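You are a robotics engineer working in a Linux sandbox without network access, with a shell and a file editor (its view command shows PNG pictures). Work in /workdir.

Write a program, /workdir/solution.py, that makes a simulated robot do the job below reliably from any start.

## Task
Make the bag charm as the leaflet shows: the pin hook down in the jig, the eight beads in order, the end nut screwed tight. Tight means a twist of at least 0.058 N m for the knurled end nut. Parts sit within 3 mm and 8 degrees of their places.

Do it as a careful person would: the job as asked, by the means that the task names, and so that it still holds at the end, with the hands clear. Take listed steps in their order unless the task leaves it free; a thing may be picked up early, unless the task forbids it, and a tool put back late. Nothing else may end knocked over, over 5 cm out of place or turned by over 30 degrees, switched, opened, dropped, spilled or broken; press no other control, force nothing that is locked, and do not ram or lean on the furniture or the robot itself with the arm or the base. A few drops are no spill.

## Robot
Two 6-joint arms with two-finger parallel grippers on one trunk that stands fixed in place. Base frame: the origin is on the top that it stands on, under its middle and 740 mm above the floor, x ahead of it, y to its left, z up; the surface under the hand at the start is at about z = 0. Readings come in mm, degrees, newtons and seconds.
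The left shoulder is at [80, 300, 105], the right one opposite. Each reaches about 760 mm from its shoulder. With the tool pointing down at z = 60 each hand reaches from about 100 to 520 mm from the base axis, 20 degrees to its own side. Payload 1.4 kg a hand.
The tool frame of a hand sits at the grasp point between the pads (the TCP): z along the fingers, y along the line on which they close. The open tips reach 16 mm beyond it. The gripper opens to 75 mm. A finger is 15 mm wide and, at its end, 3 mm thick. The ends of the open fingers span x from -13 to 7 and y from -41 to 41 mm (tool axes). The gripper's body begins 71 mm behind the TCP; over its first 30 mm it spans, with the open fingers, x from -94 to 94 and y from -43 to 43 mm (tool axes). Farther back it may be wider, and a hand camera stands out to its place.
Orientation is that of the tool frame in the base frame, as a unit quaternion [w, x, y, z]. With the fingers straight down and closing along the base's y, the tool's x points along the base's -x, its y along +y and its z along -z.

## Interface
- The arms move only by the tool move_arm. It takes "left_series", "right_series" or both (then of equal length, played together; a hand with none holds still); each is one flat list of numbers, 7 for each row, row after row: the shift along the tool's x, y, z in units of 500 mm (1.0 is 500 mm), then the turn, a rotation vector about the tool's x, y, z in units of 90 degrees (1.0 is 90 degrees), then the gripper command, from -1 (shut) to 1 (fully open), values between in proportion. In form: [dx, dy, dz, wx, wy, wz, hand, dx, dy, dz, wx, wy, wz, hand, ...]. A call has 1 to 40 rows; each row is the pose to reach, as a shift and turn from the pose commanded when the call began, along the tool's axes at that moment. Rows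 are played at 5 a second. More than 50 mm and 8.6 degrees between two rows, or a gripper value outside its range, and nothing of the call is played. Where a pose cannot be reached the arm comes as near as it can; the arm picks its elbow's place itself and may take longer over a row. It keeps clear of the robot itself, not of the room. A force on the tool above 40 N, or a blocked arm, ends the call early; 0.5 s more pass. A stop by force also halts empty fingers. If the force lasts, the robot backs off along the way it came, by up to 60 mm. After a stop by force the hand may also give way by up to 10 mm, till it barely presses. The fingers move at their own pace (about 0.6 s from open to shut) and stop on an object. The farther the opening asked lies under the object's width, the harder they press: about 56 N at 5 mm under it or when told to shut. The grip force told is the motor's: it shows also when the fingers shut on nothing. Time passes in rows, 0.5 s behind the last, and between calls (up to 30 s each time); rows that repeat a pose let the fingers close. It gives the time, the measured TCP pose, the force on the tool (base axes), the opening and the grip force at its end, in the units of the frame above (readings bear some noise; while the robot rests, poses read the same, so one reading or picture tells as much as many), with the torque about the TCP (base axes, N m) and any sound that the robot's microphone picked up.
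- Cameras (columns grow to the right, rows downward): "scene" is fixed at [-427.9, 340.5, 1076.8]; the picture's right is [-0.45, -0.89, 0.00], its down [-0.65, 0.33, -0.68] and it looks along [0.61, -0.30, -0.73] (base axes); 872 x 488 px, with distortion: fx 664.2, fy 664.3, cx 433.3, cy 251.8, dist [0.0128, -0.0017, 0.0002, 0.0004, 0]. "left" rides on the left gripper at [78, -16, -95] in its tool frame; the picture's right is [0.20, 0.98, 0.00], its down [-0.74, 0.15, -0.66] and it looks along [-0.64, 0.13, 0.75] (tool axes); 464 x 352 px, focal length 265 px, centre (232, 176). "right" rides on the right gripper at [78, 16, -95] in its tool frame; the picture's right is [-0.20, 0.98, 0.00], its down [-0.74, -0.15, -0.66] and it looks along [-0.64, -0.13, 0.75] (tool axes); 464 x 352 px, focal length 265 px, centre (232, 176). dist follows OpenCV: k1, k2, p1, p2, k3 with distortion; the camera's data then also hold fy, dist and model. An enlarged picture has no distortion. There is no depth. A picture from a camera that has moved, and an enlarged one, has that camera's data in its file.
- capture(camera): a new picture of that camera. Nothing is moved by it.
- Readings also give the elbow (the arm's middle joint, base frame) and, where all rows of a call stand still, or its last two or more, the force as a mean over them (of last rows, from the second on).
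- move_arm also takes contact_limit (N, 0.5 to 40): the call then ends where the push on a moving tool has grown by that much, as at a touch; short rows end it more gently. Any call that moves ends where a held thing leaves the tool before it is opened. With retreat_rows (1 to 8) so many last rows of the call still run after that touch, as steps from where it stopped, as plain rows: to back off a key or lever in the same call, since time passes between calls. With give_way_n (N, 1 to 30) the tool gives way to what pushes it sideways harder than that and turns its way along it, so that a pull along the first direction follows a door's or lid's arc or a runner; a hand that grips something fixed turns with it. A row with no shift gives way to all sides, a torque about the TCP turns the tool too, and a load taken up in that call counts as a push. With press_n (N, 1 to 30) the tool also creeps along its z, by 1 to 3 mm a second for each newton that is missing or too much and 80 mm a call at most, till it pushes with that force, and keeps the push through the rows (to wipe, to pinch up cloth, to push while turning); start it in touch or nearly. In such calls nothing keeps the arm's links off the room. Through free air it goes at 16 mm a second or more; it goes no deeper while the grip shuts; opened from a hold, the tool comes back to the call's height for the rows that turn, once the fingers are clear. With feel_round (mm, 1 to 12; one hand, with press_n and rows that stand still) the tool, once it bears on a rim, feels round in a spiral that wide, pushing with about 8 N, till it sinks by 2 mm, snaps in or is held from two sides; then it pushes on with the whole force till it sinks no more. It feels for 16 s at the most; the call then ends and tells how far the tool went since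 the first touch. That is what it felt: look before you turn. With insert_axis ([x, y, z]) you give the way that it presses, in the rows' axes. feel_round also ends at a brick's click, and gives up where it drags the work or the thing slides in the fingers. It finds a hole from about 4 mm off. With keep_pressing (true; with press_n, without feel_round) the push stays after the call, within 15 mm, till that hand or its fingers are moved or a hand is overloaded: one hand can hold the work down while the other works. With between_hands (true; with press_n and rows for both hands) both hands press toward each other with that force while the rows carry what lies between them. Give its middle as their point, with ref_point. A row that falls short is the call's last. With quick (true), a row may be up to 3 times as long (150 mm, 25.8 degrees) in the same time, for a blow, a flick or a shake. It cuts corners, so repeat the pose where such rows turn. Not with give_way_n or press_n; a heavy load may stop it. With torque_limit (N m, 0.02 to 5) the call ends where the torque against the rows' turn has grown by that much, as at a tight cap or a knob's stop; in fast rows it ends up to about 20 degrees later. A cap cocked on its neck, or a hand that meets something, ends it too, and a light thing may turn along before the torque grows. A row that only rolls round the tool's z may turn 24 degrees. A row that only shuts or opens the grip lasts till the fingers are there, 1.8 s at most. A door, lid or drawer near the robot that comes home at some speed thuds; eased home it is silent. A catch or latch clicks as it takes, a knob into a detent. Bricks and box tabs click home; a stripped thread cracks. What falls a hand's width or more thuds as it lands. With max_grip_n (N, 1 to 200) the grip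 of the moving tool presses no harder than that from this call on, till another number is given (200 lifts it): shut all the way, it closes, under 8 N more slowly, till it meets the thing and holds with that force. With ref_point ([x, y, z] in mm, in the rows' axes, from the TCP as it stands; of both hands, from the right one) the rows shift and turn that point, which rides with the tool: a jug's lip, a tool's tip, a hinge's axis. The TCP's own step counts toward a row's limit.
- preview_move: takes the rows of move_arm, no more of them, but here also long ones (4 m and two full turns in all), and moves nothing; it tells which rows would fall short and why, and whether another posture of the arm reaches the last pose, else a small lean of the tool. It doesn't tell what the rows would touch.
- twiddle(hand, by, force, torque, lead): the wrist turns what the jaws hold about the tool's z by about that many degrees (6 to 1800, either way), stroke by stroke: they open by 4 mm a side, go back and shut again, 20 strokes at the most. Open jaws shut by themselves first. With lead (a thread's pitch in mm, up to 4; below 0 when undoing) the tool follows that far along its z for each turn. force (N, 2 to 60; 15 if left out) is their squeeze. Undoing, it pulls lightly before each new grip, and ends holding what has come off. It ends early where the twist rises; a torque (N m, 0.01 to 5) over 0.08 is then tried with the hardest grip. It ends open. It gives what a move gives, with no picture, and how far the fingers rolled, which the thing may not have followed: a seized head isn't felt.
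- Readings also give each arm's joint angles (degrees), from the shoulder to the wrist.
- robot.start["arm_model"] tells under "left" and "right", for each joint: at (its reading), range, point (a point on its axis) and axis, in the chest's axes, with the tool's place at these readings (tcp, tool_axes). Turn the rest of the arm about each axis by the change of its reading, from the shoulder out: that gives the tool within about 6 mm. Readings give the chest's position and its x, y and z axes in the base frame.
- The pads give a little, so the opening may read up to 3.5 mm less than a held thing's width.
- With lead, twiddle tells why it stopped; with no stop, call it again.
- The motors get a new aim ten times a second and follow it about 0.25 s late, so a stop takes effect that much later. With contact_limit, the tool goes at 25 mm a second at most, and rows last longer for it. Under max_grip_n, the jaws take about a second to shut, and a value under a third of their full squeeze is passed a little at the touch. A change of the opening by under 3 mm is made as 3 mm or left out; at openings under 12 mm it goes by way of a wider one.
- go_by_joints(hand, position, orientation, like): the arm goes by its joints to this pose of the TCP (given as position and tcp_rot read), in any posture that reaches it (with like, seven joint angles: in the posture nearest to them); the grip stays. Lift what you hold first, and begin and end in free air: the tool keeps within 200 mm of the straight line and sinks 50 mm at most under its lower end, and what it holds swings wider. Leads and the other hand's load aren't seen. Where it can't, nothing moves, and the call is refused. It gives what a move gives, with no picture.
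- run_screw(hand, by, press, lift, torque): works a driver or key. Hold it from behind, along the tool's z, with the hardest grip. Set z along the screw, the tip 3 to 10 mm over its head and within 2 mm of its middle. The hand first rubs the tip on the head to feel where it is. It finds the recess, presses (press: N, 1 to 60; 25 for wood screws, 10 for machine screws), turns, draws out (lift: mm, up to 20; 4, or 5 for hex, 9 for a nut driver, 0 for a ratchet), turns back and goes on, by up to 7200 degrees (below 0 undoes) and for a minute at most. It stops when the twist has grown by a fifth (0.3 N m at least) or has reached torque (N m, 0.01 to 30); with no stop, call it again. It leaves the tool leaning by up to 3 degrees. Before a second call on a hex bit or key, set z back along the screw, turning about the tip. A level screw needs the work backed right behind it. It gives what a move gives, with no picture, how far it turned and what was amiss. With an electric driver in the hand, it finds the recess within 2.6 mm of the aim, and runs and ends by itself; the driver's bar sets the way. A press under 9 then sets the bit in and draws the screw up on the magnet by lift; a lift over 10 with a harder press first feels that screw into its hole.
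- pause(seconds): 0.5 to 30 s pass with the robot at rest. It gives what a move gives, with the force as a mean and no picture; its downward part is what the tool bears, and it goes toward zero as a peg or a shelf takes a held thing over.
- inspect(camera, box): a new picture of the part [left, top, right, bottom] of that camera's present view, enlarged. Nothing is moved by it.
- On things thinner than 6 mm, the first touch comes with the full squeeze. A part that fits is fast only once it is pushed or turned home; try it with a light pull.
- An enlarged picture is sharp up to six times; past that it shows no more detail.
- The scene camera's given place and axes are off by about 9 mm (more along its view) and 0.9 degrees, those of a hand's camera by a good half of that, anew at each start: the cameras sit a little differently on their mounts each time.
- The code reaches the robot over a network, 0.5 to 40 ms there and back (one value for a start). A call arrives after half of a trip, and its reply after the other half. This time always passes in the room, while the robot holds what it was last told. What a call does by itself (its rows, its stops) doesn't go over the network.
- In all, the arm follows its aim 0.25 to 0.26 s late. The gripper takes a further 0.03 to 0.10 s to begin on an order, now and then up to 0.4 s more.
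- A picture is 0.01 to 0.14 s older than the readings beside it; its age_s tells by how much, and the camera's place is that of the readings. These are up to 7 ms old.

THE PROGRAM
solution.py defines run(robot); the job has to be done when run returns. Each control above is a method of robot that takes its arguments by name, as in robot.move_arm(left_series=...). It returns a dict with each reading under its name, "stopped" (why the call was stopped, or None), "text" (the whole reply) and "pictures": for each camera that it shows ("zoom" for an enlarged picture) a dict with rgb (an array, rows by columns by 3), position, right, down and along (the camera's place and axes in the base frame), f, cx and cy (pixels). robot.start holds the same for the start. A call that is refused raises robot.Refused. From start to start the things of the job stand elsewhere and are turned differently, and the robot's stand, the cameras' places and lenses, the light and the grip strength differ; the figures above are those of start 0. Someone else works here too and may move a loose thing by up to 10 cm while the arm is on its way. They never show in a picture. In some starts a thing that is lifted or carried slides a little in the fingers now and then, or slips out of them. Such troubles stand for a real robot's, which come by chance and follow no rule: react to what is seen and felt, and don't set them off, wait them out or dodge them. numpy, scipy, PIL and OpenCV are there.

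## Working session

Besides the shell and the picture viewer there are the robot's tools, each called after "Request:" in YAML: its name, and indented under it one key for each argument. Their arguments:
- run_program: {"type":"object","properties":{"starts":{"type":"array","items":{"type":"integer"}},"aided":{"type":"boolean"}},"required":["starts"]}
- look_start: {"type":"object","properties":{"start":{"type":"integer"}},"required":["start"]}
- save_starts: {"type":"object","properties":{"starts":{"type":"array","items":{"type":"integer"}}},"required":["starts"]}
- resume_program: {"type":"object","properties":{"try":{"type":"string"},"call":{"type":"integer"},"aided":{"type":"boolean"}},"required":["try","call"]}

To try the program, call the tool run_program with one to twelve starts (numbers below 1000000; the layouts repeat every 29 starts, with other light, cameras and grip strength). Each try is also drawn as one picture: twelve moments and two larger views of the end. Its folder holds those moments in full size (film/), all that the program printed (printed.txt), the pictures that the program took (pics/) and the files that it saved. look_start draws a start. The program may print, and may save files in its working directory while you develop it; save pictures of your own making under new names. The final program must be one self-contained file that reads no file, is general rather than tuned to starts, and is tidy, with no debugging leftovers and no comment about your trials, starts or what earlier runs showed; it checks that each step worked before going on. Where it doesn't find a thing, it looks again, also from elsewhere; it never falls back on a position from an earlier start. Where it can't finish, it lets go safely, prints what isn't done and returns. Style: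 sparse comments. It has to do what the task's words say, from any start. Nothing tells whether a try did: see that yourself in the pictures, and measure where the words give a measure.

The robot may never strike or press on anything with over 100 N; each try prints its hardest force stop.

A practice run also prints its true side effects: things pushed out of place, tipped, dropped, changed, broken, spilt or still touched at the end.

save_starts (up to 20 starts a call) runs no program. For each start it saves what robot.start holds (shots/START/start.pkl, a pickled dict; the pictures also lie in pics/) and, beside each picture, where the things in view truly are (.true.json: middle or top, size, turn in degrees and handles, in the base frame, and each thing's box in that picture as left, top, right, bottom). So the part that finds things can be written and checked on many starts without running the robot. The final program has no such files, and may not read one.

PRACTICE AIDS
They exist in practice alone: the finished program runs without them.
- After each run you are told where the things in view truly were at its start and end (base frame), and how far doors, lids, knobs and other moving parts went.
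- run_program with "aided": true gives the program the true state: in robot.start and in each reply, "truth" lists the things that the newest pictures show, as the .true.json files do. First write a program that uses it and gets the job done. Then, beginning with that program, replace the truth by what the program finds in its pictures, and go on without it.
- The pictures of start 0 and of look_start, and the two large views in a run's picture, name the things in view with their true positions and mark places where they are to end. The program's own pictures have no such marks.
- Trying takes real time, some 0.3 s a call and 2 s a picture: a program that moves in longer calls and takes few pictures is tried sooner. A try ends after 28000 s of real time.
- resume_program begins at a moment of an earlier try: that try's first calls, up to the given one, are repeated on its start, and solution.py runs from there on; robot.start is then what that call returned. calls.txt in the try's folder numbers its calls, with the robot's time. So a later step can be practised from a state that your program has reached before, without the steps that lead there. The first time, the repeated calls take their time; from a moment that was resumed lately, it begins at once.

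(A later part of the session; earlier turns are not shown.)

```bash
cd /workdir && cat src/job.py
```

```text
# ---------------------------------------------------------------- handling

GRIP = 25
SLOT = Raised(JIG, -JIG_TOP)


def refit(bench, part, views):
    """Corrects a resting part's pose by the close-ups taken on the way to it."""
    kind, view = part.kind, views[-1]
    poses = [(part.p, spin(2, yaw * DEG) @ part.R) for yaw in (np.arange(-9, 10, 1.5) if kind is PIN else [0])]
    fit = search(view, kind.shape, poses, (12 if kind is PIN else 8) / len(views), [4, 4, 4, 0.03, 0.03, 0.03])
    if fit is None or fit.score < 0.2:
        raise Trouble(f"the {kind.name} part is not where it was")
    if unit(view.eye - fit.p)[2] < 0.3 and kind is not PIN:
        part.p = Fit(views[-1:], kind.shape, (fit.p, part.R), [8, 8, 8, 0.01, 0.01, 0.02]).p
    elif len(views) == 1 and kind is not PIN:
        part.p, part.R = settle(bench, view, kind, fit.pose)
    else:
        fit = Fit(views, kind.shape, fit.pose, [2, 2, 0.4, 0.01, 0.01, 0.02], prior=part.pose)
        part.p, part.R = fit.p, fit.R if kind is PIN else part.R


def pull_off(bench, grasp, board, p, R):
    """Twists a held bead off its peg under a steady pull while the other hand, at this pose, holds the board down."""
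    arm, helper, (place, axes) = grasp.arm, bench.other(grasp.arm), grasp.held()
    swings = spin(2, np.arange(-5, 6) * 7 * DEG) @ axes
    q, room = arm.reach(*grasp.tool(place + 8 * UP, swings))
    free = (room > 2) & (bench.clearance(arm, q, grasp.opening, [helper, board]) > 0)
    spans = ndimage.label(free | (np.arange(11) == 5))[0]
    span = np.flatnonzero(spans == spans[5])
    to_and_fro = swings[np.r_[span[span > 5], span[::-1], span[span <= 5]]]
    try:
        bench.travel(helper, helper.reach(p - 90 * R[:, 2], R)[0], 12.0, grip=0)
        helper.go(p, R, tries=2)
        helper.shift(-21 * UP, step=4.0)
        arm.set_grip(0, max_grip_n=200)
        for rise in np.arange(14, 44, 1.5):
            arm.line(*grasp.tool(place + rise * UP, axes), step=3.0)
            arm.play(arm.reach(*grasp.tool(place + rise * UP, to_and_fro))[0])
            check_held(grasp)
            if rise > 17 and not arm.strayed(4.5):
                return
        raise Trouble("the bead does not come off its peg")
    except Trouble:
        arm.shift((place - grasp.held()[0] + 3 * UP) * UP, step=3.0)
        release(bench, grasp, (place, axes))
        raise
    finally:
        helper.shift(21 * UP)
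        helper.back_off(90)


def take(bench, grasp, board=None):
    """Picks a part up; from a board's peg if that board is given."""
    arm, part, prop = grasp.arm, grasp.part, board and propping(bench, grasp, board)
    p, R = grasp.tool(*part.pose)
    bench.travel(arm, arm.reach(p - LIFT * R[:, 2], R)[0], grip=grasp.opening)
    views = []
    for back in (15, 0):
        views.append(bench.close_up(arm, *((part.at(15), 50) if part.kind is PIN else (part.p, 24))))
        refit(bench, part, views)
        p, R = grasp.tool(*part.pose)
        arm.go(p - back * R[:, 2], R)
    arm.set_grip(0, max_grip_n=GRIP)
    if not grasp.holds():
        arm.set_grip(grasp.opening)
        arm.back_off(RETREAT)
        raise Trouble(f"the fingers did not shut on the {part.kind.name} part")
    grasp.note(*part.pose)
    grasp.home, bench.grasp = arm.pose, grasp
    bench.remove(part)
    if prop:
        pull_off(bench, grasp, board, *prop[1:])
    if arm.may_shift(lift_from(arm, p)):
        arm.shift(lift_from(arm, p))
    else:
        arm.back_off(LIFT)
    check_held(grasp)


def check_held(grasp):
    if not grasp.holds():
        raise Trouble(f"the {grasp.part.kind.name} part is not in the fingers")


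def release(bench, grasp, pose):
    arm, part = grasp.arm, grasp.part
    arm.set_grip(grasp.width + 10)
    arm.load, (part.p, part.R) = arm.load[:0], pose
    bench.remove(part)
    bench.add(part)
    arm.back_off(RETREAT)


def carry(bench, grasp, goal):
    """Takes the held part to the first place of its goal; gives the axes and the last place."""
    found = goal(grasp)
    if found is None:
        raise Trouble(f"the {grasp.part.kind.name} part sits badly in the fingers")
    _, R, first, last = found
    way = first - grasp.held()[0]
    if norm(way[:2]) < 20 and way[2] > 0:
        grasp.arm.shift(way[2] * UP)
    bench.travel(grasp.arm, grasp.arm.reach(*grasp.tool(first, R))[0], 15.0)
    check_held(grasp)
    return R, last


def put_down(bench, grasp, goal):
    R, place = carry(bench, grasp, goal)
    grasp.bring(place, R, tries=2)
    release(bench, grasp, (place, R))
    bench.grasp = None


def watches(bench, arm, target):
    eye, axes = arm.camera_pose(arm.joints)
    return (norm(target - eye) < 460 and angle_between(target - eye, axes[:, 2]) < 35 * DEG
            and bench.sight(eye, target, [bench.other(arm)], bench.charm(), 12.0) > 0.05)


def anchored_view(bench, camera, middle, radius, shape, pose):
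    """A close-up, slid so that a thing at rest shows where it is known to be; None if that is not seen."""
    view = bench.close_up(camera, middle, radius)
    spread = [8, 8, 3, 0.003, 0.003, 0.003] if shape is SLOT else [8, 8, 0.1, 0.003, 0.003, 0.02]
    for reach in (4.5, 10):
        fit = search(view, shape, [pose], reach, spread, axes_along(unit(pose[0] - view.eye)), grain=0.3)
        if fit and fit.score > 0.48:
            break
    if fit is None or fit.score < 0.25 or (shape is SLOT and fit.one_sided > 0.87):
        return None
    view.slide(pose[0] - fit.p)
    return view


def spot_held(view, grasp, shape, guesses, swung=True):
    """Fits the held part near one of these poses; it may have slid and swung between the pads."""
    arm, pads, closing = grasp.arm, grasp.pads, grasp.arm.pose[1][:, 1]
    plane = (pads + view.eye - arm.camera_pose(arm.joints)[0], closing) if view.camera is arm else None
    for reach, swings in ((7, [0]), (12, np.arange(-32, 33, 8) if swung else [0])):
        turns = [turn(swing * DEG * closing) for swing in swings]
        poses = [(pads + swing @ (place - pads), swing @ axes) for swing in turns for place, axes in guesses]
        fit = search(view, shape, poses, reach, [5, 5, 5] + [0.08 if swung else 0.03] * 3, grain=0.3, count=4, plane=plane)
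        if fit and fit.score > 0.45:
            break
    return fit if fit and fit.score > 0.27 and fit.evidence > 1 else None


def asideness(way, rays):
    return np.max([np.abs(np.sin(bearing(way) - bearing(ray))) for ray in rays] or [0], 0)


def measure(bench, grasp, middle, radius, anchor):
    """Sees the held part beside an anchor at rest in two views that agree, and notes its pose."""
    arm, observer, kind = grasp.arm, bench.other(grasp.arm), grasp.part.kind
    shape, pose, closing = SHANK if kind is PIN else kind.shape, grasp.held(), arm.pose[1][:, 1]
    sights, tried = [], []

    def merit(way):
        aside = asideness(way, [ray for _, _, ray in sights[:1]])
        behind_finger = np.maximum(np.abs(way @ closing) - 0.7, 0) * (kind is not PIN)
        repeated = sum(np.maximum(way @ other - 0.85, 0) for other in tried)
        return 3 * np.minimum(aside, 0.85) - 2 * np.abs(way[:, 2] - 0.3) - 8 * (behind_finger + repeated)

    check_held(grasp)
    for attempt in range(7):
        camera = observer if attempt else arm
        if attempt > 1:
            bench.look(middle, merit, (190, 240, 300, 370, 440), bench.charm(), 12.0)
        elif attempt and not watches(bench, observer, middle):
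            continue
        tried.append(unit(camera.camera_pose(camera.joints)[0] - middle))
        view = anchored_view(bench, camera, middle, radius, *anchor)
        fit = view and spot_held(view, grasp, shape, [pose] + [grasp.held()] * bool(sights), kind is PIN or not sights)
        if not fit or (kind is not PIN and fit.shown < 0.4 and attempt < 4):
            continue
        ray = unit(view.eye - fit.p)
        sights.append((view, fit, ray))
        pose = (fit if kind is PIN else max((fit for _, fit, _ in sights), key=lambda fit: fit.evidence)).pose
        for other_view, other_fit, other_ray in sights[:-1]:
            normal = np.cross(ray, other_ray)
            skew = abs((fit.p - other_fit.p) @ unit(normal))
            apart = asideness(ray, [other_ray]) if attempt < 4 else norm(normal)
            if apart > 0.5 and skew < (3.0 if kind is PIN else 1.5) + 0.5 * max(attempt - 2, 0):
                views, p = [other_view, view], meeting_point([other_view.eye, view.eye], [other_ray, ray])
                p, R = Fit(views, shape, (p, pose[1]), [2, 2, 2, 0.03, 0.03, 0.03], reach=0.9).pose
                if grasp.slip(p, R) < 12 + attempt:
                    grasp.note(p, rolled(views, (p, R)).R if kind is PIN else R)
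                    return grasp.held()
    raise Trouble(f"the held {kind.name} part was not seen from two sides")


def beside_pin(bench, grasp):
    """Whether a camera shows the pin running past the held bead and not into it."""
    kind, (p, R) = grasp.part.kind, grasp.held()
    below = rod(-kind.height / 2 - 22, -kind.height / 2 - 2, 0.5)
    bare = (p - bench.pin.at(bench.stack_top()))[2] - kind.height / 2
    for arm in bench.arms.values():
        if bare > 20 and (arm is grasp.arm or watches(bench, arm, p)):
            view = bench.close_up(arm, p - 10 * UP, 36)
            bead = spot_held(view, grasp, kind.shape, [(p, R)])
            into, wire = (bead and search(view, below, [(bead.p, bench.pin.R)], reach, [5] * 3 + [0.03] * 3, grain=0.3)
                          for reach in (2, 16))
            if into and wire and into.score < 0.45 and wire.score > 0.5:
                if abs((wire.p - bead.p) @ unit(np.cross(UP, view.eye - p))) > 6:
                    return True
    return False


def squared(kind, held, R):
    """The axes that a held part is to take: R, or for a round one the nearest with that axis."""
    if kind.square or kind is PIN:
        return R
    return turn(np.cross(held[:, 2], R[:, 2])) @ held


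def align(bench, grasp, goal, place, R, *what):
    """Brings the held part to a pose beside an anchor, by sight; gives its axes."""
    kind, off = grasp.part.kind, np.inf
    for attempt in range(7):
        R = squared(kind, grasp.held()[1], R)
        if norm(rotvec(R @ grasp.held()[1].T)) > 12 * DEG:
            R = carry(bench, grasp, goal)[0]
        grasp.bring(place, R)
        p, axes = measure(bench, grasp, *what)
        off = norm(across(p - place, R[:, 2])) + 0.25 * norm(rotvec(axes @ squared(kind, axes, R).T)) / DEG
        if off < 1.0 + 0.2 * attempt and abs((p - place) @ R[:, 2]) < 2:
            return squared(kind, axes, R)
    raise Trouble(f"the {kind.name} part stays {off:.1f} mm off its line")


def lower(grasp, places, R, step=3.0):
    """Takes the held part down through the places; tells whether nothing was in its way."""
    for place in places:
        grasp.bring(place, R, step=step, tries=1)
        if (grasp.held()[0] - place)[2] > 3.5:
            return False
    return True


def sweep(grasp, centre, yaw):
    """Turns the hand about the vertical through centre."""
    start = bearing((grasp.arm.aimed_pose[1] @ grasp.R)[:, 0])
    angle = wrap(yaw - start)
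    yaws = start + np.linspace(0, angle, int(abs(angle) / (8 * DEG)) + 2)
    grasp.arm.play(grasp.arm.reach(*grasp.tool(centre, spin(2, yaws)))[0])


# --------------------------------------------------------------- the charm

def charm_anchor(bench, height, depth):
    """The charm's shape from depth under a height upward, and its pose about that height."""
    pin, low = bench.pin, height - depth
    shapes = [Stack(levels)] if (levels := bench.levels(low)) else []
    if bench.charm()[-1].kind is not NUT:
        low = max(low, bench.stack_top())
        shapes += [Raised(POINT, PIN_TIP)] + [rod(low, PIN_TIP - 10, 0.5)] * bool(low < PIN_TIP - 12)
    return Raised(Group(*shapes), -height), (pin.at(height), pin.R)


def anchor_under(bench, kind, place):
    """The shape and pose of what shows of the charm just under a part at this place."""
    pin, middle = bench.pin, (place - bench.pin.p)[2]
    top = middle - kind.height / 2
    levels = [(shape, z) for shape, z in bench.levels(top - 24) if z < top]
    return Raised(Stack(levels + [(kind.shape, middle)], len(levels)), -top), (pin.at(top), pin.R)


def confirm(bench, part, least=0.25):
    """Whether a part shows in its place on the charm."""
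    kind, tried = part.kind, []
    middle, shape = (part.p + 15 * UP, SHANK) if kind is PIN else (part.p, kind.shape)
    anchor = anchor_under(bench, kind, part.p) if len(bench.charm()) > 2 else (SLOT, seat_of(bench, PIN))
    for arm in [*bench.arms.values(), None, None]:
        if arm is None:
            arm = bench.look(middle, lambda way: slanting(tried)(way) - 2 * way[:, 2], (240, 300), bench.charm(), 15.0)
        elif not watches(bench, arm, middle):
            continue
        tried.append(unit(arm.camera_pose(arm.joints)[0] - middle))
        view = anchored_view(bench, arm, middle, 36, *anchor)
        poses = upright_poses(kind, part.p) if kind.square else [part.pose]
        fit = view and search(view, shape, poses, 3, [1, 1, 0.1, 0.02, 0.02, 0.04], axes_along(tried[-1]), grain=0.3)
        if fit and fit.score > least and norm(fit.p - part.p) < (3.5 if kind is NUT else 2):
            return fit
    return None


def gauged_view(bench, arm, middle, radius):
    """A close-up whose camera is placed and turned by one of the jig; None if the jig does not show."""
    p, R = seat_of(bench, PIN)
    gauge = anchored_view(bench, arm, p - 12 * UP, 60, SLOT, (p, R))
    if gauge is None:
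        return None
    jig = Fit([gauge], SLOT, (p, R), [3, 3, 3, 0.03, 0.03, 0.03])
    view, swing = bench.close_up(arm, middle, radius), R @ jig.R.T
    view.slide(p + swing @ (gauge.eye - jig.p) - view.eye)
    view.axes = swing @ view.axes
    return view


def charm_views(bench, middle, radius):
    """Yields gauged close-ups of the charm from across the slot, each from another side."""
    slot, tried = bench.jig[1][:, 0], []

    def merit(way):
        return 3 * np.minimum(asideness(way, [slot]), 0.85) + slanting(tried)(way) - way[:, 2]

    for _ in range(4):
        arm = bench.look(bench.pin.at(55), merit, (300, 370), bench.charm(), 15.0, either=bool(tried))
        tried.append(unit(arm.camera_pose(arm.joints)[0] - bench.pin.p))
        view = gauged_view(bench, arm, middle, radius)
        if view:
            yield view


def stance(bench, allowed=1.8):
    """The pose of the pin, which can lean along the slot; None if it does not show.

    A tip that is farther off than allowed is looked at twice.
    """
    pin, shape, views = bench.pin, charm_anchor(bench, 0.0, 0.0)[0], []
    leans = turn(np.arange(-24, 25, 1.5)[:, None] * DEG * bench.jig[1][:, 1])
    poses = [(pin.p + 19 * (lean[:, 2] - UP), lean @ pin.R) for lean in leans]
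    for view in charm_views(bench, pin.at(70), 88):
        fit = search(view, shape, poses, 2, [1, 0.3, 0.4, 0.0003, 0.1, 0.02], bench.jig[1], grain=0.7, others=views)
< truncated lines 328-393 >
...ap under the nut on the pin, as the arm's camera shows it; None if it does not."""
    top = bench.stack_top()
    place = bench.pin.at(top + expected + NUT.height / 2)
    view = anchored_view(bench, arm, place - 4 * UP, 26, *anchor_under(bench, NUT, place))
    fit = view and search(view, NUT.shape, [(place, bench.pin.R)], 7, [3, 3, 0.3, 0.03, 0.03, 0.03],
                          axes_along(unit(place - view.eye)), grain=0.3)
    if not fit or fit.score < 0.3:
        return None
    seen = meeting_point([view.eye, place], [unit(fit.p - view.eye), UP])
    return expected + (seen - place)[2] if norm((seen - place)[:2]) < 1.2 else None


# ----------------------------------------------------------------- the job

NUT_RESTS = 4.2     # the gap under the nut before its thread takes
PITCH = 0.5
NEARLY_SEATED = 1.3
NUT_GRIP, FIRM_GRIP, FULL_GRIP = 32, 42, 200    # N
TIGHT_TWIST, AMPLE_TWIST = 0.058, 0.11          # N m


def locate(bench, kind):
    """A loose part of this kind, just seen from near."""
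    near = None
    for _ in range(4):
        loose = [part for part in bench.parts if part.kind is kind and not part.placed]
        part = max(loose, key=lambda part: abs(part.R[2, 2])) if loose and near is None else find_part(bench, kind, near)
        if examine(bench, part):
            return part
        near = part.p
        bench.remove(part)
    raise Trouble(f"a {kind.name} part was not found")


def restage(bench, part):
    """Puts an awkward part down anew, going nearer to the robot's own guard if there is no other way."""
    staging, board = onto_table(bench, part), pegged_to(bench, part)
    goal = (lambda grasp: staging(grasp) and propping(bench, grasp, board)) if board else staging
    for daring in (0.0, 12.0, 24.0, 40.0):
        bench.daring = daring
        grasp = plan(bench, part, goal, anyhow=not board)
        if grasp:
            take(bench, grasp, board)
            return put_down(bench, grasp, staging)
        for arm in bench.arms.values():
            bench.park(arm)
    raise Trouble(f"the {part.kind.name} part cannot be reached")


def fetch(bench, kind, goal):
    """Picks a part up so that it can reach its goal."""
    for _ in range(5):
        bench.daring = 0.0
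        if kind is PIN:
            find_pin(bench)
        part = bench.pin if kind is PIN else locate(bench, kind)
        grasp = not pegged_to(bench, part) and plan(bench, part, goal)
        if grasp:
            take(bench, grasp)
            return grasp
        restage(bench, part)
    raise Trouble(f"the {kind.name} part could not be set right")


def seat_of(bench, kind):
    """The pose of the next part on the charm."""
    if kind is PIN:
        return bench.jig[0] + JIG_TOP * UP, bench.jig[1]
    return bench.pin.at(bench.stack_top() + kind.height / 2 + (kind is NUT) * NUT_RESTS / 2), bench.pin.R


def leave(bench, grasp, pose):
    """Lets go of a part on the charm and checks that it is there."""
    release(bench, grasp, pose)
    if not confirm(bench, grasp.part):
        raise Trouble(f"the {grasp.part.kind.name} part is not in its place")
    bench.grasp = None


def stand_pin(bench):
    goal = into_jig(bench)
    grasp = fetch(bench, PIN, goal)
    R, seat = carry(bench, grasp, goal)
    for _ in range(4):
        R = align(bench, grasp, goal, seat + (5 - HOOK_END) * UP, R, seat + 18 * UP, 36, (SLOT, seat_of(bench, PIN)))
        if lower(grasp, seat + np.array([[22], [15], [8], [-0.5]]) * UP, R):
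            grasp.part.placed = True
            leave(bench, grasp, (seat, R))
            return straighten(bench)
    raise Trouble("the hook does not go into the slot")


def over_tip(bench, grasp, goal, R):
    """Lines the held part up just over the pin's tip; gives its axes."""
    pin, half = bench.pin, grasp.part.kind.height / 2
    anchor = charm_anchor(bench, PIN_TIP, 40)
    for gap in (12, 10 if grasp.part.kind.square else 5):
        R = align(bench, grasp, goal, pin.at(PIN_TIP + gap + half), R, pin.at(PIN_TIP + 4), 30, anchor)
    return R


def lift_off(bench, grasp):
    """Raises a part that is held at the jig until it is clear of the slot or the pin."""
    kind, p = grasp.part.kind, grasp.held()[0]
    clear = JIG_TOP + (8 - HOOK_END if kind is PIN else PIN_TIP + 15 + kind.height / 2)
    if norm((p - bench.jig[0])[:2]) < 30 and p[2] < clear:
        grasp.arm.shift((clear - p[2]) * UP)


def thread(bench, kind):
    pin, (seat, _) = bench.pin, seat_of(bench, kind)
    goal = onto_pin(bench, kind, (seat - pin.p)[2] + 1)
    grasp = fetch(bench, kind, goal)
    R, last = carry(bench, grasp, goal)
    through = pin.at(PIN_TIP - min(8 + kind.height / 2, PIN_TIP - (seat - pin.p)[2] - 1))
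    for _ in range(4):
        R = over_tip(bench, grasp, goal, R)
        if lower(grasp, [pin.at(PIN_TIP + kind.height / 2 - 6), through], R) and not beside_pin(bench, grasp):
            break
        lift_off(bench, grasp)
    else:
        raise Trouble(f"the {kind.name} bead does not go on the pin")
    grasp.part.placed = True
    bench.make_room(grasp.arm, grasp.arm.reach(*grasp.tool(np.linspace(through, last, 4), R))[0], 8)
    grasp.bring(last, R, step=6.0, tries=1)
    leave(bench, grasp, (seat, R))
    if kind.square:
        straighten(bench)


def start_nut(bench):
    """Sets the nut on the pin and gives it a first turn under a light push."""
    rest = bench.pin.at(bench.stack_top() + NUT_RESTS + NUT.height / 2)
    goal = onto_thread(bench, rest - 2 * UP)
    grasp = fetch(bench, NUT, goal)
    arm, R = grasp.arm, carry(bench, grasp, goal)[0]
    for _ in range(4):
        R = over_tip(bench, grasp, goal, R)
        lower(grasp, [rest + 3 * UP, rest], R, 2.0)
        grasp.part.placed = True    # the thread may have caught, and lifting the nut would then pull the pin out
        gaps = (nut_gap(bench, camera, NUT_RESTS) for camera in (arm, bench.other(arm))
                if camera is arm or watches(bench, camera, rest))
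        gap = next((gap for gap in gaps if gap is not None), NUT_RESTS)
        if gap < NUT_RESTS + 3:
            break
        grasp.part.placed = False
        lift_off(bench, grasp)
    else:
        raise Trouble("the nut does not go on the pin")
    p, axes = arm.aimed_pose
    centre, yaws = p + axes @ grasp.p - (gap - NUT_RESTS + 2) * UP, clear_turns(bench, grasp, rest - 2 * UP)
    if len(yaws):
        bench.make_room(arm, arm.reach(*grasp.tool(centre, spin(2, yaws)))[0], 10)
        sweep(grasp, centre, yaws[-1])
    leave(bench, grasp, seat_of(bench, NUT))
    straighten(bench)


def sound_out(bench, grasp, yaws):
    """Swings the open hand over the nut; gives where the seated nut's middle is for this arm, and the arm's sag."""
    arm, top, errors, sags = grasp.arm, bench.stack_top(), [], []
    above = grasp.part.p + 22 * UP
    anchor = anchor_under(bench, NUT, grasp.part.p)
    bench.park(bench.other(arm), arm.reach(*grasp.tool(above, spin(2, yaws)))[0])
    bench.travel(arm, arm.reach(*grasp.tool(above, spin(2, yaws[-1])))[0], 12.0, grip=grasp.opening)
    for yaw in np.linspace(yaws[-1], yaws[0], 4):
        sweep(grasp, above, yaw)
        sags.append(arm.aimed_pose[0] - arm.pose[0])
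        view = anchored_view(bench, arm, bench.pin.at(top), 28, *anchor)
        if view:
            seen = Fit([view], *anchor, [8, 8, 8, 0.02, 0.02, 0.02]).p
            errors.append(arm.camera_pose(arm.joints)[0] - view.eye + seen - anchor[1][0])
    if len(errors) < 3:
        raise Trouble("the top of the charm was not seen")
    return bench.pin.at(top + NUT.height / 2) + np.mean(errors, 0), np.mean(sags, 0)


def idle_twist(grasp, centre, yaws):
    """The twist that the motors' own friction shows at the end of a stroke with open fingers."""
    twists = []
    for _ in range(3):
        sweep(grasp, centre, yaws[-1])
        twists.append(grasp.arm.twist(grasp.held()[0]))
        sweep(grasp, centre, yaws[0])
    return np.mean(twists)


def grip_nut(grasp, place, yaw, squeeze):
    """Shuts the fingers on the nut alone, going higher where they meet the wider bead under it."""
    for rise in (0, 2, 4):
        grasp.bring(place + rise * UP, spin(2, yaw), step=6.0, tolerance=1.2, tries=2)
        grasp.arm.set_grip(0, max_grip_n=squeeze)
        if NUT.width - 4 < grasp.arm.opening < NUT.width + 0.5:
            return rise
        grasp.arm.set_grip(grasp.opening)
    raise Trouble("the fingers do not shut on the nut")


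def has_stalled(gaps, stride, turns):
    """Whether the nut has all but stopped sinking over so many turns; gaps has one entry, or None, for each stroke."""
    count = int(turns / stride) + 2
    seen = [(number, gap) for number, gap in enumerate(gaps[-count:]) if gap is not None]
    return len(gaps) >= count and len(seen) >= 0.8 * count and np.polyfit(*zip(*seen), 1)[0] > -0.3 * PITCH * stride


def screw(bench):
    """Runs the nut down stroke by stroke until it sits on the beads and the pads slip on it under a rise in twist."""
    nut = bench.charm()[-1]
    grasp, yaws = crown_grasp(bench, nut, nut.p)
    arm, (seated, sag) = grasp.arm, sound_out(bench, grasp, yaws)
    gap, stride = NUT_RESTS / 2, (yaws[0] - yaws[-1]) / (2 * np.pi)
    idle, gaps, twists = idle_twist(grasp, seated + sag + 20 * UP, yaws), [], [0.0] * 3
    for stroke in range(int(20 / stride)):
        gaps.append(nut_gap(bench, arm, gap))
        gap = gap if gaps[-1] is None else max(gaps[-1], 0.0)
        twist, low = np.mean(twists[-3:]), gap < NEARLY_SEATED
        if low and twist > TIGHT_TWIST and has_stalled(gaps, stride, 1.0 if twist > AMPLE_TWIST else 4.0):
            print(f"The nut is seated and holds a twist of {twist:.2f} N m.")
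            bench.tight, nut.p = True, bench.pin.at(bench.stack_top() + NUT.height / 2)
            return arm.shift(RETREAT * UP)
        if gaps[-4:] == [None] * 4 or has_stalled(gaps, stride, 5):
            break
        squeeze = (FULL_GRIP if has_stalled(gaps, stride, 2.5) else FIRM_GRIP) if low else NUT_GRIP
        seated = seated + grip_nut(grasp, seated + gap * UP, yaws[0], squeeze) * UP / 2
        centre = seated + sag + gap * UP
        sweep(grasp, centre - min(2 + 0.2 * stroke, 4) * (gap > NUT_RESTS - 1) * UP, yaws[-1])
        twists.append(arm.twist(seated) - idle if low else 0.0)
        arm.set_grip(grasp.opening)
        sweep(grasp, centre, yaws[0])
    raise Trouble("the nut does not come tight")


def edge_away(bench, arm):
    """Shifts an arm out from close by the robot's own body, by the best free way that the robot's guard allows."""
    p, R = arm.aimed_pose
    ways = [30 * unit(np.array(way, float)) for way in itertools.product((-1, 0, 1), (-1, 0, 1), (0, 1)) if any(way)]
    for way in sorted(ways, key=lambda way: -leeway(arm, arm.reach(p + way, R)[0], bench.other(arm)))[:6]:
        centres, radii = arm.spheres(arm.reach(p + np.linspace(0.25, 1, 4)[:, None] * way, R)[0], arm.opening)
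        if (bench.distance(centres[..., :-3, :]) - radii[:-3]).min() > 5 and arm.may_shift(way):
            return arm.shift(way)


def let_go(bench):
    """Empties the hands and backs them off; a part that is not on the charm is put down."""
    grasp = bench.grasp
    if grasp and len(grasp.arm.load):
        arm, part = grasp.arm, grasp.part
        if part.placed or arm.opening < 0.8:
            return release(bench, grasp, grasp.held())
        grasp.width = arm.opening
        lift_off(bench, grasp)
        first, second = [onto_table(bench, part), back_home][::-1 if part.kind is PIN else 1]
        try:
            return put_down(bench, grasp, first)
        except Trouble:
            check_held(grasp)
            return put_down(bench, grasp, second)
    for arm in bench.arms.values():
        if arm.grip < 20:
            arm.set_grip(30)
        if bench.clearance(arm, arm.joints) < 12:
            arm.back_off(25)
        if leeway(arm, arm.joints) < 0:
            edge_away(bench, arm)


def recover(bench):
    """After a mishap: frees the hands, stands the pin upright and finds the part that was handled last."""
    let_go(bench)
    part = bench.grasp and bench.grasp.part
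    there = None
    if part:
        bench.remove(part)
        if norm((part.p - bench.jig[0])[:2]) < 70:
            there = Pin(seat_of(bench, PIN)) if part.kind is PIN else Part(part.kind, seat_of(bench, part.kind))
            there.placed = True
            bench.add(there)
    try:
        for arm in bench.arms.values():
            bench.park(arm)
        if bench.charm() and (there is not bench.pin or stance(bench)):
            straighten(bench)
        if there and confirm(bench, there, 0.36):
            part = there = None
    finally:
        bench.remove(there)
    if part and part.kind is PIN:
        find_pin(bench, part.at(60) * [1, 1, 0])
    elif part:
        find_part(bench, part.kind, part.p * [1, 1, 0] + 10 * UP)
    bench.grasp = None


def take_stock(bench):
    survey(bench)
    for kind in [KINDS[name] for name in ORDER] + [NUT]:
        if sum(part.kind is kind for part in bench.parts) < kind.count:
            hunt(bench, kind, bench.views, None, 3)


def steps_left(bench):
    """What is still to do, as names and actions."""
    steps = [("the pin", stand_pin)]
    steps += [(f"the {name} bead", lambda bench, name=name: thread(bench, KINDS[name])) for name in ORDER]
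    steps += [("setting the nut on", start_nut)]
    first = [("finding the things", take_stock)] * (bench.clutter is None)
    return first + steps[len(bench.charm()):] + [("screwing the nut tight", screw)] * (not bench.tight)


def work(bench):
    """Does the steps in order and tries again after mishaps; gives the last mishap if it gives up."""
    mishaps, upset = [], False
    while True:
        steps = steps_left(bench)
        bench.setbacks = mishaps.count(len(steps))
        try:
            if upset:
                recover(bench)
                upset = False
            elif steps:
                steps[0][1](bench)
            else:
                straighten(bench)
                if bench.tight:
                    return None
                raise Trouble("the nut may have eased")
        except Exception as mishap:
            upset = True
            mishaps.append(len(steps))
            if bench.setbacks >= 9 or len(mishaps) > 40:
                return mishap
            print(f"Trying again, as {mishap}.")


def finish(bench):
    """Does the job, draws the hands back and tells how it went."""
    mishap = work(bench)
    parkings = [lambda bench, arm=arm: bench.park(arm) for arm in bench.arms.values()]
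    for ending in ([let_go, let_go] if mishap else []) + parkings:
        try:
            ending(bench)
        except Exception as trouble:
            print("A hand could not be drawn back:", trouble)
    if mishap:
        left = ", ".join(name for name, _ in steps_left(bench)) or "standing the pin upright"
        print(f"Not done: {left} ({mishap}).")
    else:
        print("The charm is made.")
```

```bash
cd /workdir && cat src/plan.py
```

```text
# ---------------------------------------------------------------- planning

LIFT, RETREAT = 50.0, 40.0


class Grasp:
    """How an arm holds a part: the part's place and axes in the tool's axes."""

    def __init__(self, arm, part, p, R, width, opening):
        self.arm, self.part, self.p, self.R = arm, part, p, R
        self.width, self.opening, self.home = width, opening, None

    def tool(self, p, R):
        """The tool's pose that gives the part this pose."""
        R = R @ self.R.T
        return p - R @ self.p, R

    def held(self):
        p, R = self.arm.pose
        return p + R @ self.p, R @ self.R

    @property
    def pads(self):
        p, R = self.arm.pose
        return p + 12 * R[:, 2]

    def slip(self, p, R):
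        """How far the pads would have moved on the part if it had this pose."""
        place, axes = self.held()
        return norm((self.pads - p) @ R - (self.pads - place) @ axes)

    def holds(self):
        return max(min(self.width, self.part.kind.width) - 4.5, 0.8) < self.arm.opening < self.width + 2.5

    def note(self, p, R):
        """Takes this as the part's present pose."""
        place, axes = self.arm.pose
        self.p, self.R = (p - place) @ axes, axes.T @ R
        spheres = self.part.spheres()
        self.arm.load = np.c_[self.p + spheres[:, :3] @ self.R.T, spheres[:, 3]]

    def bring(self, p, R, **options):
        self.arm.go(*self.tool(p, R), **options)


def ways_to_take(part, anyhow):
    """Tool axes in the part's axes, the point on its axis to grip and the width there.

    Taken anyhow, it may be held by its ends or by a hand that is rolled to reach far, and a cube may be met askew.
    """
    kind, tilts = part.kind, np.arange(-180, 180, 5) * DEG
    if kind is PIN:
        around, tilt, station = grid(np.arange(0, 360, 10) * DEG, tilts, [36.0, 50, 65, 80, 95])
        axes = orient(around, tilt)
        short = ((np.array([[HOOK_END], [PIN_TIP]]) - station) * axes[:, 2, 2]).min(0) > -56     # of the fingers' roots
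        return axes[short], station[short], np.full(short.sum(), kind.width)
    axes = orient(*grid(np.arange(0, 360, 90 if kind.square else 10) * DEG, tilts))
    ways = [(axes, kind.width)]
    if anyhow:
        ways += [(spin(0, s * np.pi / 2) @ orient(0.0, tilts), kind.height) for s in (-1, 1)]
    if anyhow and kind.square:
        ways += [(part.R.T @ spin(2, s * 18 * DEG) @ part.R @ axes, 1.26 * kind.width) for axes, _ in ways for s in (-1, 1)]
    elif anyhow:
        heading, tilt, roll = grid(*[np.arange(*span) * DEG for span in ((-90, 90, 7.5), (47.5, 56, 1.25), (-30, 31, 5))])
        ways.append((part.R.T @ orient(heading, tilt) @ spin(2, roll), kind.width))
    widths = np.concatenate([np.full(len(axes), width) for axes, width in ways])
    return np.concatenate([axes for axes, _ in ways]), np.zeros(len(widths)), widths


def lift_from(arm, p):
    """The way up from a place; at arm's length it slants inward, beside the arm's foot outward."""
    outward = (p - shoulder(arm.side)) * [1, 1, 0]
    return LIFT * UP + unit(outward) * np.interp(norm(outward), [70, 130, 610, 810], [20, 0, 0, -100])[..., None]


def grasps(bench, arm, part, anyhow, without):
    """The ways in which the arm can take the part where it lies, with their merits."""
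    axes, station, width = ways_to_take(part, anyhow)
    way, depth = grid(np.flatnonzero((part.R @ axes)[:, 2, 2] < (-0.56 if anyhow else -0.67)), [9.0, 11, 12.5, 14, 14.8])
    R = part.R @ axes[way]
    point = np.c_[np.where(R[:, 2, 0] > 0.3, -1.5, np.interp(depth, [9, 15], [-1.5, 1.5])), 0 * depth, depth]
    hold = point - station[way, None] * axes[way, 2]
    p = part.p - np.einsum("nij,nj->ni", R, hold)
    up = lift_from(arm, p)
    q, room = arm.reach(np.array([p, p - 15 * R[..., 2], p - LIFT * R[..., 2], p + 0.3 * up, p + up]), R)
    room, gap, play = room.min(0), np.zeros(len(p)), np.zeros(len(p))
    without = [part, bench.other(arm), *without]
    deepest = np.full(len(axes), np.inf)
    for size, deep in itertools.product(np.unique(width), np.unique(depth)):
        test = np.flatnonzero((room > 4) & (width[way] == size) & (depth == deep) & (deepest[way] > deep - 2.2))
        for slack in (-3.0, 5.0, 9.0, 16.0)[part.placed:]:
            found = bench.clearance(arm, q[0, test], size + slack + 3, without)
            test, found = test[found > 1], found[found > 1]
            clear = bench.clearance(arm, q[1:, test], size + slack + 3, without).min(0) > 2
            test = test[clear]
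            gap[test], play[test] = found[clear], slack
        deepest[way[test]] = np.minimum(deepest[way[test]], deep)
    merit = (0.2 * np.minimum(gap, 4) + 0.08 * play + 0.03 * np.minimum(room, 25) - 0.25 * np.maximum(depth - 10, 0)
             - 0.01 * station[way] - 2 * np.abs(R[:, 2, 1]) - 0.3 * np.maximum(width[way] - part.kind.width, 0))
    merit[play > 0] += 0.08 * np.minimum(leeway(arm, q[0, play > 0]), 15)
    return [(merit[i], Grasp(arm, part, hold[i], axes[way[i]].T, width[way[i]], width[way[i]] + play[i]))
            for i in np.flatnonzero(play > 0)]


def placing(bench, grasp, axes, places, need, merit):
    """The best of these axes for taking the part down through the places, the first `need` at least.

    Gives its merit, the axes, the first place and the last clear one; or None.
    A part that is already held gets by with less room.
    """
    arm = grasp.arm
    least_room, least_gap = (1.5, -0.5) if len(arm.load) else (5, 1.5)
    places = np.broadcast_to(places, (len(axes),) + np.shape(places)[-2:])
    p, R = grasp.tool(places, axes[:, None])
    q, room = arm.reach(p, R)
    room = np.minimum.accumulate(np.minimum(room, arm.reach(p[:, -1:] - RETREAT * R[..., 2], R)[1] + 3), 1)
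    merit = merit + 0.03 * np.minimum(room[:, need - 1], 25) + 0.2 * np.minimum(room[:, need - 1] - 5, 0)
    merit += bench.whim(len(merit))
    rows = np.flatnonzero((room[:, need - 1] > least_room) & (merit > -5))
    rows = rows[np.argsort(-merit[rows])[:24]]
    gap = np.minimum.accumulate(bench.clearance(arm, q[rows], grasp.width + 10, [grasp.part, bench.other(arm)]), 1)
    count = np.maximum(np.sum((gap > 1.5) & (room[rows] > 5), 1), need)
    options = [(merit[i] + 0.005 * norm(places[i, n - 1] - places[i, 0]) + 0.1 * min(clear, 5),
                axes[i], places[i, 0], places[i, n - 1])
               for i, n, clear in zip(rows, count, gap[:, need - 1]) if clear > least_gap]
    return max(options, key=lambda option: option[0], default=None)


def permitted(grasp, vias, spare):
    """Whether the robot's guard lets the hand go in, with so much to spare, and lift the part."""
    arm, (p, R) = grasp.arm, grasp.tool(*grasp.part.pose)
    nearest = min((foot for foot, _, _ in POSTS), key=lambda foot: norm(foot - p))
    steps = np.array([-LIFT * R[:, 2], -15 * R[:, 2], spare * unit(nearest - p), lift_from(arm, p)])
    return arm.may_pass(arm.reach(p + steps, R)[0], grasp.opening, vias)


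def pegged_to(bench, part):
    """The board on one of whose pegs a loose bead sits, or None."""
    for board in bench.boards if part.kind is not PIN else ():
        if to_fixture(part.p * [1, 1, 0], board, BOARD_BOXES[1:]) < part.kind.width / 2 - 2.5:
            return board
    return None


def propping(bench, grasp, board):
    """The merit and the pose of the other hand's shut fingers that hold a board down beside a grasp; or None."""
    helper, (centre, axes), bead = bench.other(grasp.arm), board, grasp.part.p * [1, 1, 0]
    side, heading, tilt = grid(*[np.arange(0, 360, 20) * DEG] * 2, np.array([-35, -30, 30]) * DEG)
    spots, R = bead + 30 * spin(2, side) @ X, orient(heading, tilt)
    p = spots + (BOARD_TOP + 3) * UP - 16 * R[..., 2]
    q, room = helper.reach(np.array([p, p - 45 * R[..., 2], p - 90 * R[..., 2]]), R)
    inside = (BOARD_HALF - np.abs((spots - centre) @ axes)[:, :2]).min(1)
    good = (room > 5).all(0) & (inside > 8) & (to_fixture(spots, board, BOARD_BOXES[1:]) > 12)
    good[good] = bench.clearance(helper, q[:, good], 0, [grasp.arm, grasp.part, board]).min(0) > 3
    apart = np.full(len(p), -99.0)
    apart[good] = between_arms(helper.side, q[:, good], grasp.arm.reach(*grasp.tool(*grasp.part.pose))[0]).mean(0)
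    merit = np.minimum(apart, 10) / 10 + inside / 40
    best = merit.argmax()
    return (merit[best], p[best], R[best]) if apart[best] > -30 else None


def plan(bench, part, goal, anyhow=False, without=()):
    """The best grasp from which goal(grasp) finds a placing, or None."""
    best = {}
    for arm in bench.arms.values():
        options, vias = sorted(grasps(bench, arm, part, anyhow, without), key=lambda option: -option[0]), []
        if options and bench.daring:
            p, R = options[0][1].tool(*part.pose)
            vias = (bench.way(arm, arm.reach(p - LIFT * R[:, 2], R)[0], 15.0) or [])[1:]
        for merit, grasp in options:
            pose = np.r_[grasp.R[:, 2], grasp.R[:, 0], grasp.p @ grasp.R[:, 2] // 15] if part.kind is PIN else grasp.R[:, 2]
            key = arm, tuple(np.round(pose, 2))
            if key not in best and (not bench.daring or permitted(grasp, vias, max(2.5 - bench.setbacks, 0))):
                best[key] = merit, grasp
    leaning = {arm: 3 * bench.whim() for arm in bench.arms.values()}
    options = [(merit + found[0] + leaning[grasp.arm], grasp)
               for merit, grasp in best.values() for found in [goal(grasp)] if found]
    return max(options, key=lambda option: option[0], default=(0, None))[1]


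def watch_merit(bench, grasp):
    """An arm whose foot is near the jig has little room to look at what the other one holds there."""
    return 0.025 * min(norm((bench.jig[0] - shoulder(bench.other(grasp.arm).side))[:2]) - 320, 0)


def into_jig(bench):
    centre, R = bench.jig
    places = centre + (JIG_TOP + np.array([[50], [35], [15], [0]])) * UP
    return lambda grasp: placing(bench, grasp, R @ spin(2, [0, np.pi]), places, 4, watch_merit(bench, grasp))


def slant_merit(grasp):
    return -1.5 * np.abs(grasp.R[0, 2] * np.sign(grasp.R[2, 2]) - 0.45)


def onto_pin(bench, kind, seat):
    """The goal of a bead whose middle is to come to this height on the pin."""
    axes = bench.jig[1] @ spin(2, np.arange(0, 360, 90 if kind.square else 10) * DEG)
    axes = np.r_[axes, axes @ spin(0, np.pi)]
    heights = np.arange(seat, PIN_TIP + kind.height / 2 + 32, 6.0)[::-1]
    need = np.sum(heights > PIN_TIP - kind.height / 2 - 10)
    places = bench.pin.p + heights[:, None] * bench.pin.R[:, 2]
    return lambda grasp: placing(bench, grasp, axes, places, need, slant_merit(grasp) + watch_merit(bench, grasp))


def clear_turns(bench, grasp, place):
    """The longest clockwise row of yaws that a part held upright can take at a place and above it."""
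    arm, yaws = grasp.arm, np.arange(0, -720, -5) * DEG
    p, R = grasp.tool(place + np.array([[[0]], [[15]], [[32]]]) * UP, spin(2, yaws[:72]))
    q, room = arm.reach(p, R)
    good = (room > 5).all(0) & (arm.reach(p[0] - 25 * R[..., 2], R)[1] > 2)
    if good.any():
        good[good] = bench.clearance(arm, q[:, good], grasp.opening, [grasp.part, bench.pin, bench.other(arm)]).min(0) > 1.5
    rows = ndimage.label(np.tile(good, 2))[0]
    yaws = yaws[rows == np.bincount(rows, rows > 0).argmax()] if good.any() else yaws[:0]
    return yaws[max(0, len(yaws) - 29) // 2:][:29]


def onto_thread(bench, place):
    """The goal of the nut: over the pin, with room to turn it clockwise."""
    def goal(grasp):
        yaws = clear_turns(bench, grasp, place)
        merit = len(yaws) / 20 + slant_merit(grasp) + watch_merit(bench, grasp)
        return (merit, spin(2, yaws[1]), place + 30 * UP, place) if len(yaws) > 8 else None
    return goal


def crown_grasp(bench, part, place):
    """A grasp of the charm's top at a place that leaves room to turn, and its yaws."""
    options = [Grasp(arm, part, 13.3 * UP, orient(0.0, tilt * DEG).T, part.kind.width, 26.0)
               for tilt in (30, 25, 35, 40) for arm in bench.arms.values()]
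    options = [(grasp, clear_turns(bench, grasp, place)) for grasp in options]
    grasp, yaws = max(options, key=lambda option: min(len(option[1]), 22))
    if len(yaws) < 9:
        raise Trouble("there is no room at the top of the charm")
    return grasp, yaws


def free_spot(bench, arm, part):
    inward, radius = grid(np.arange(-40, 100, 5) * DEG, np.arange(220, 400, 20.0))
    spots = shoulder(arm.side) * [1, 1, 0] + radius[:, None] * (spin(2, -SIDE[arm.side] * inward) @ X)
    radii = np.arange(0, 130 if part.kind is PIN else 80, 12)
    heights = bench.distance(spots[:, None, None] + np.array([ring(r, 24, 24) for r in radii]), [part]).min(2)
    return spots[np.argmax(np.cumprod(heights > 22, 1).sum(1) - norm(spots - bench.jig[0]) / 200)]


def lies_free(bench, pin, spot, ways):
    """Whether the pin, laid about a spot in these directions, has bare table under it."""
    return bench.distance(spot + 24 * UP + np.arange(-95, 96, 10)[:, None] * ways[..., None, :], [pin]).min(-1) > 22


def handy_way(bench, arm, spot, part):
    """The direction in which a part lies best at a spot, and its worth: outward, or so that the pin can reach the jig."""
    outward = unit((spot - shoulder(arm.side)) * [1, 1, 0])
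    for angle in (90, -90, 125, -125, 0, 180) if part.kind is PIN else ():
        way = spin(2, -SIDE[arm.side] * angle * DEG) @ outward
        laid = Pin(lying_pin(spot + 4.5 * UP, way, np.pi / 2))
        if lies_free(bench, part, spot, way) and plan(bench, laid, into_jig(bench), without=[part]):
            return way, 1.0
    return outward, 0.2 if part.kind is PIN else 1.0


def onto_table(bench, part):
    """The goal of a part that is put down in a free place, upright or lying so that it can be taken well."""
    spots = {arm: free_spot(bench, arm, part) for arm in bench.arms.values()}
    ways = {arm: handy_way(bench, arm, spot, part) for arm, spot in spots.items()}
    heading, tilt = grid(np.arange(0, 360, 15) * DEG, np.arange(-45, 46, 5) * DEG)
    kind, is_pin = part.kind, part.kind is PIN

    def goal(grasp):
        axes, (way, worth) = orient(heading, tilt) @ grasp.R, ways[grasp.arm]
        if 0.1 < abs(grasp.R[1, 2]) < 0.9 and not is_pin:
            axes = np.r_[axes, spin(2, np.unique(heading)) @ part.R]
        axis = axes[..., 2]
        slant, along = np.arccos(np.clip(axis[:, 2], -1, 1)) / DEG, unit(axis[:, :2]) @ way[:2]
        if kind.name not in ("nut", "pin"):
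            slant, along = np.minimum(slant, 180 - slant), np.abs(along)
        merit = np.select([slant < (0 if is_pin else 16), np.abs(slant - 90) < (3 if is_pin else 31), slant > 170],
                          [4 - slant / 10, 2 * worth * along - np.abs(slant - 90) / 20, -9.0 if is_pin else -3.0], -9.0)
        if is_pin:      # each time its hook comes to lie a little flatter
            flatter = 8 * abs(grasp.R[1, 0]) - 12 * (part.R[2] @ grasp.R[1]) ** 2
            merit[merit > -5] += flatter - 3.0 * ~lies_free(bench, part, spots[grasp.arm], axis[merit > -5])
        low = np.full(len(axes), 7.5) if is_pin else -(axes[:, 2] @ kind.shape.points.T).min(1)
        places = spots[grasp.arm] - 60 * is_pin * axis[:, None] + (low[:, None] + [LIFT, 20, 6, 3.5, 1.5])[..., None] * UP
        found = placing(bench, grasp, axes, places, 5, merit)
        return placing(bench, grasp, axes, places, 3, merit) if found is None and len(grasp.arm.load) else found
    return goal


def back_home(grasp):
    """The goal of a part that goes back with the hand to where that took it."""
    p, R = grasp.home
    place = p + R @ grasp.p
    return 0.0, R @ grasp.R, place + lift_from(grasp.arm, p), place + UP
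```

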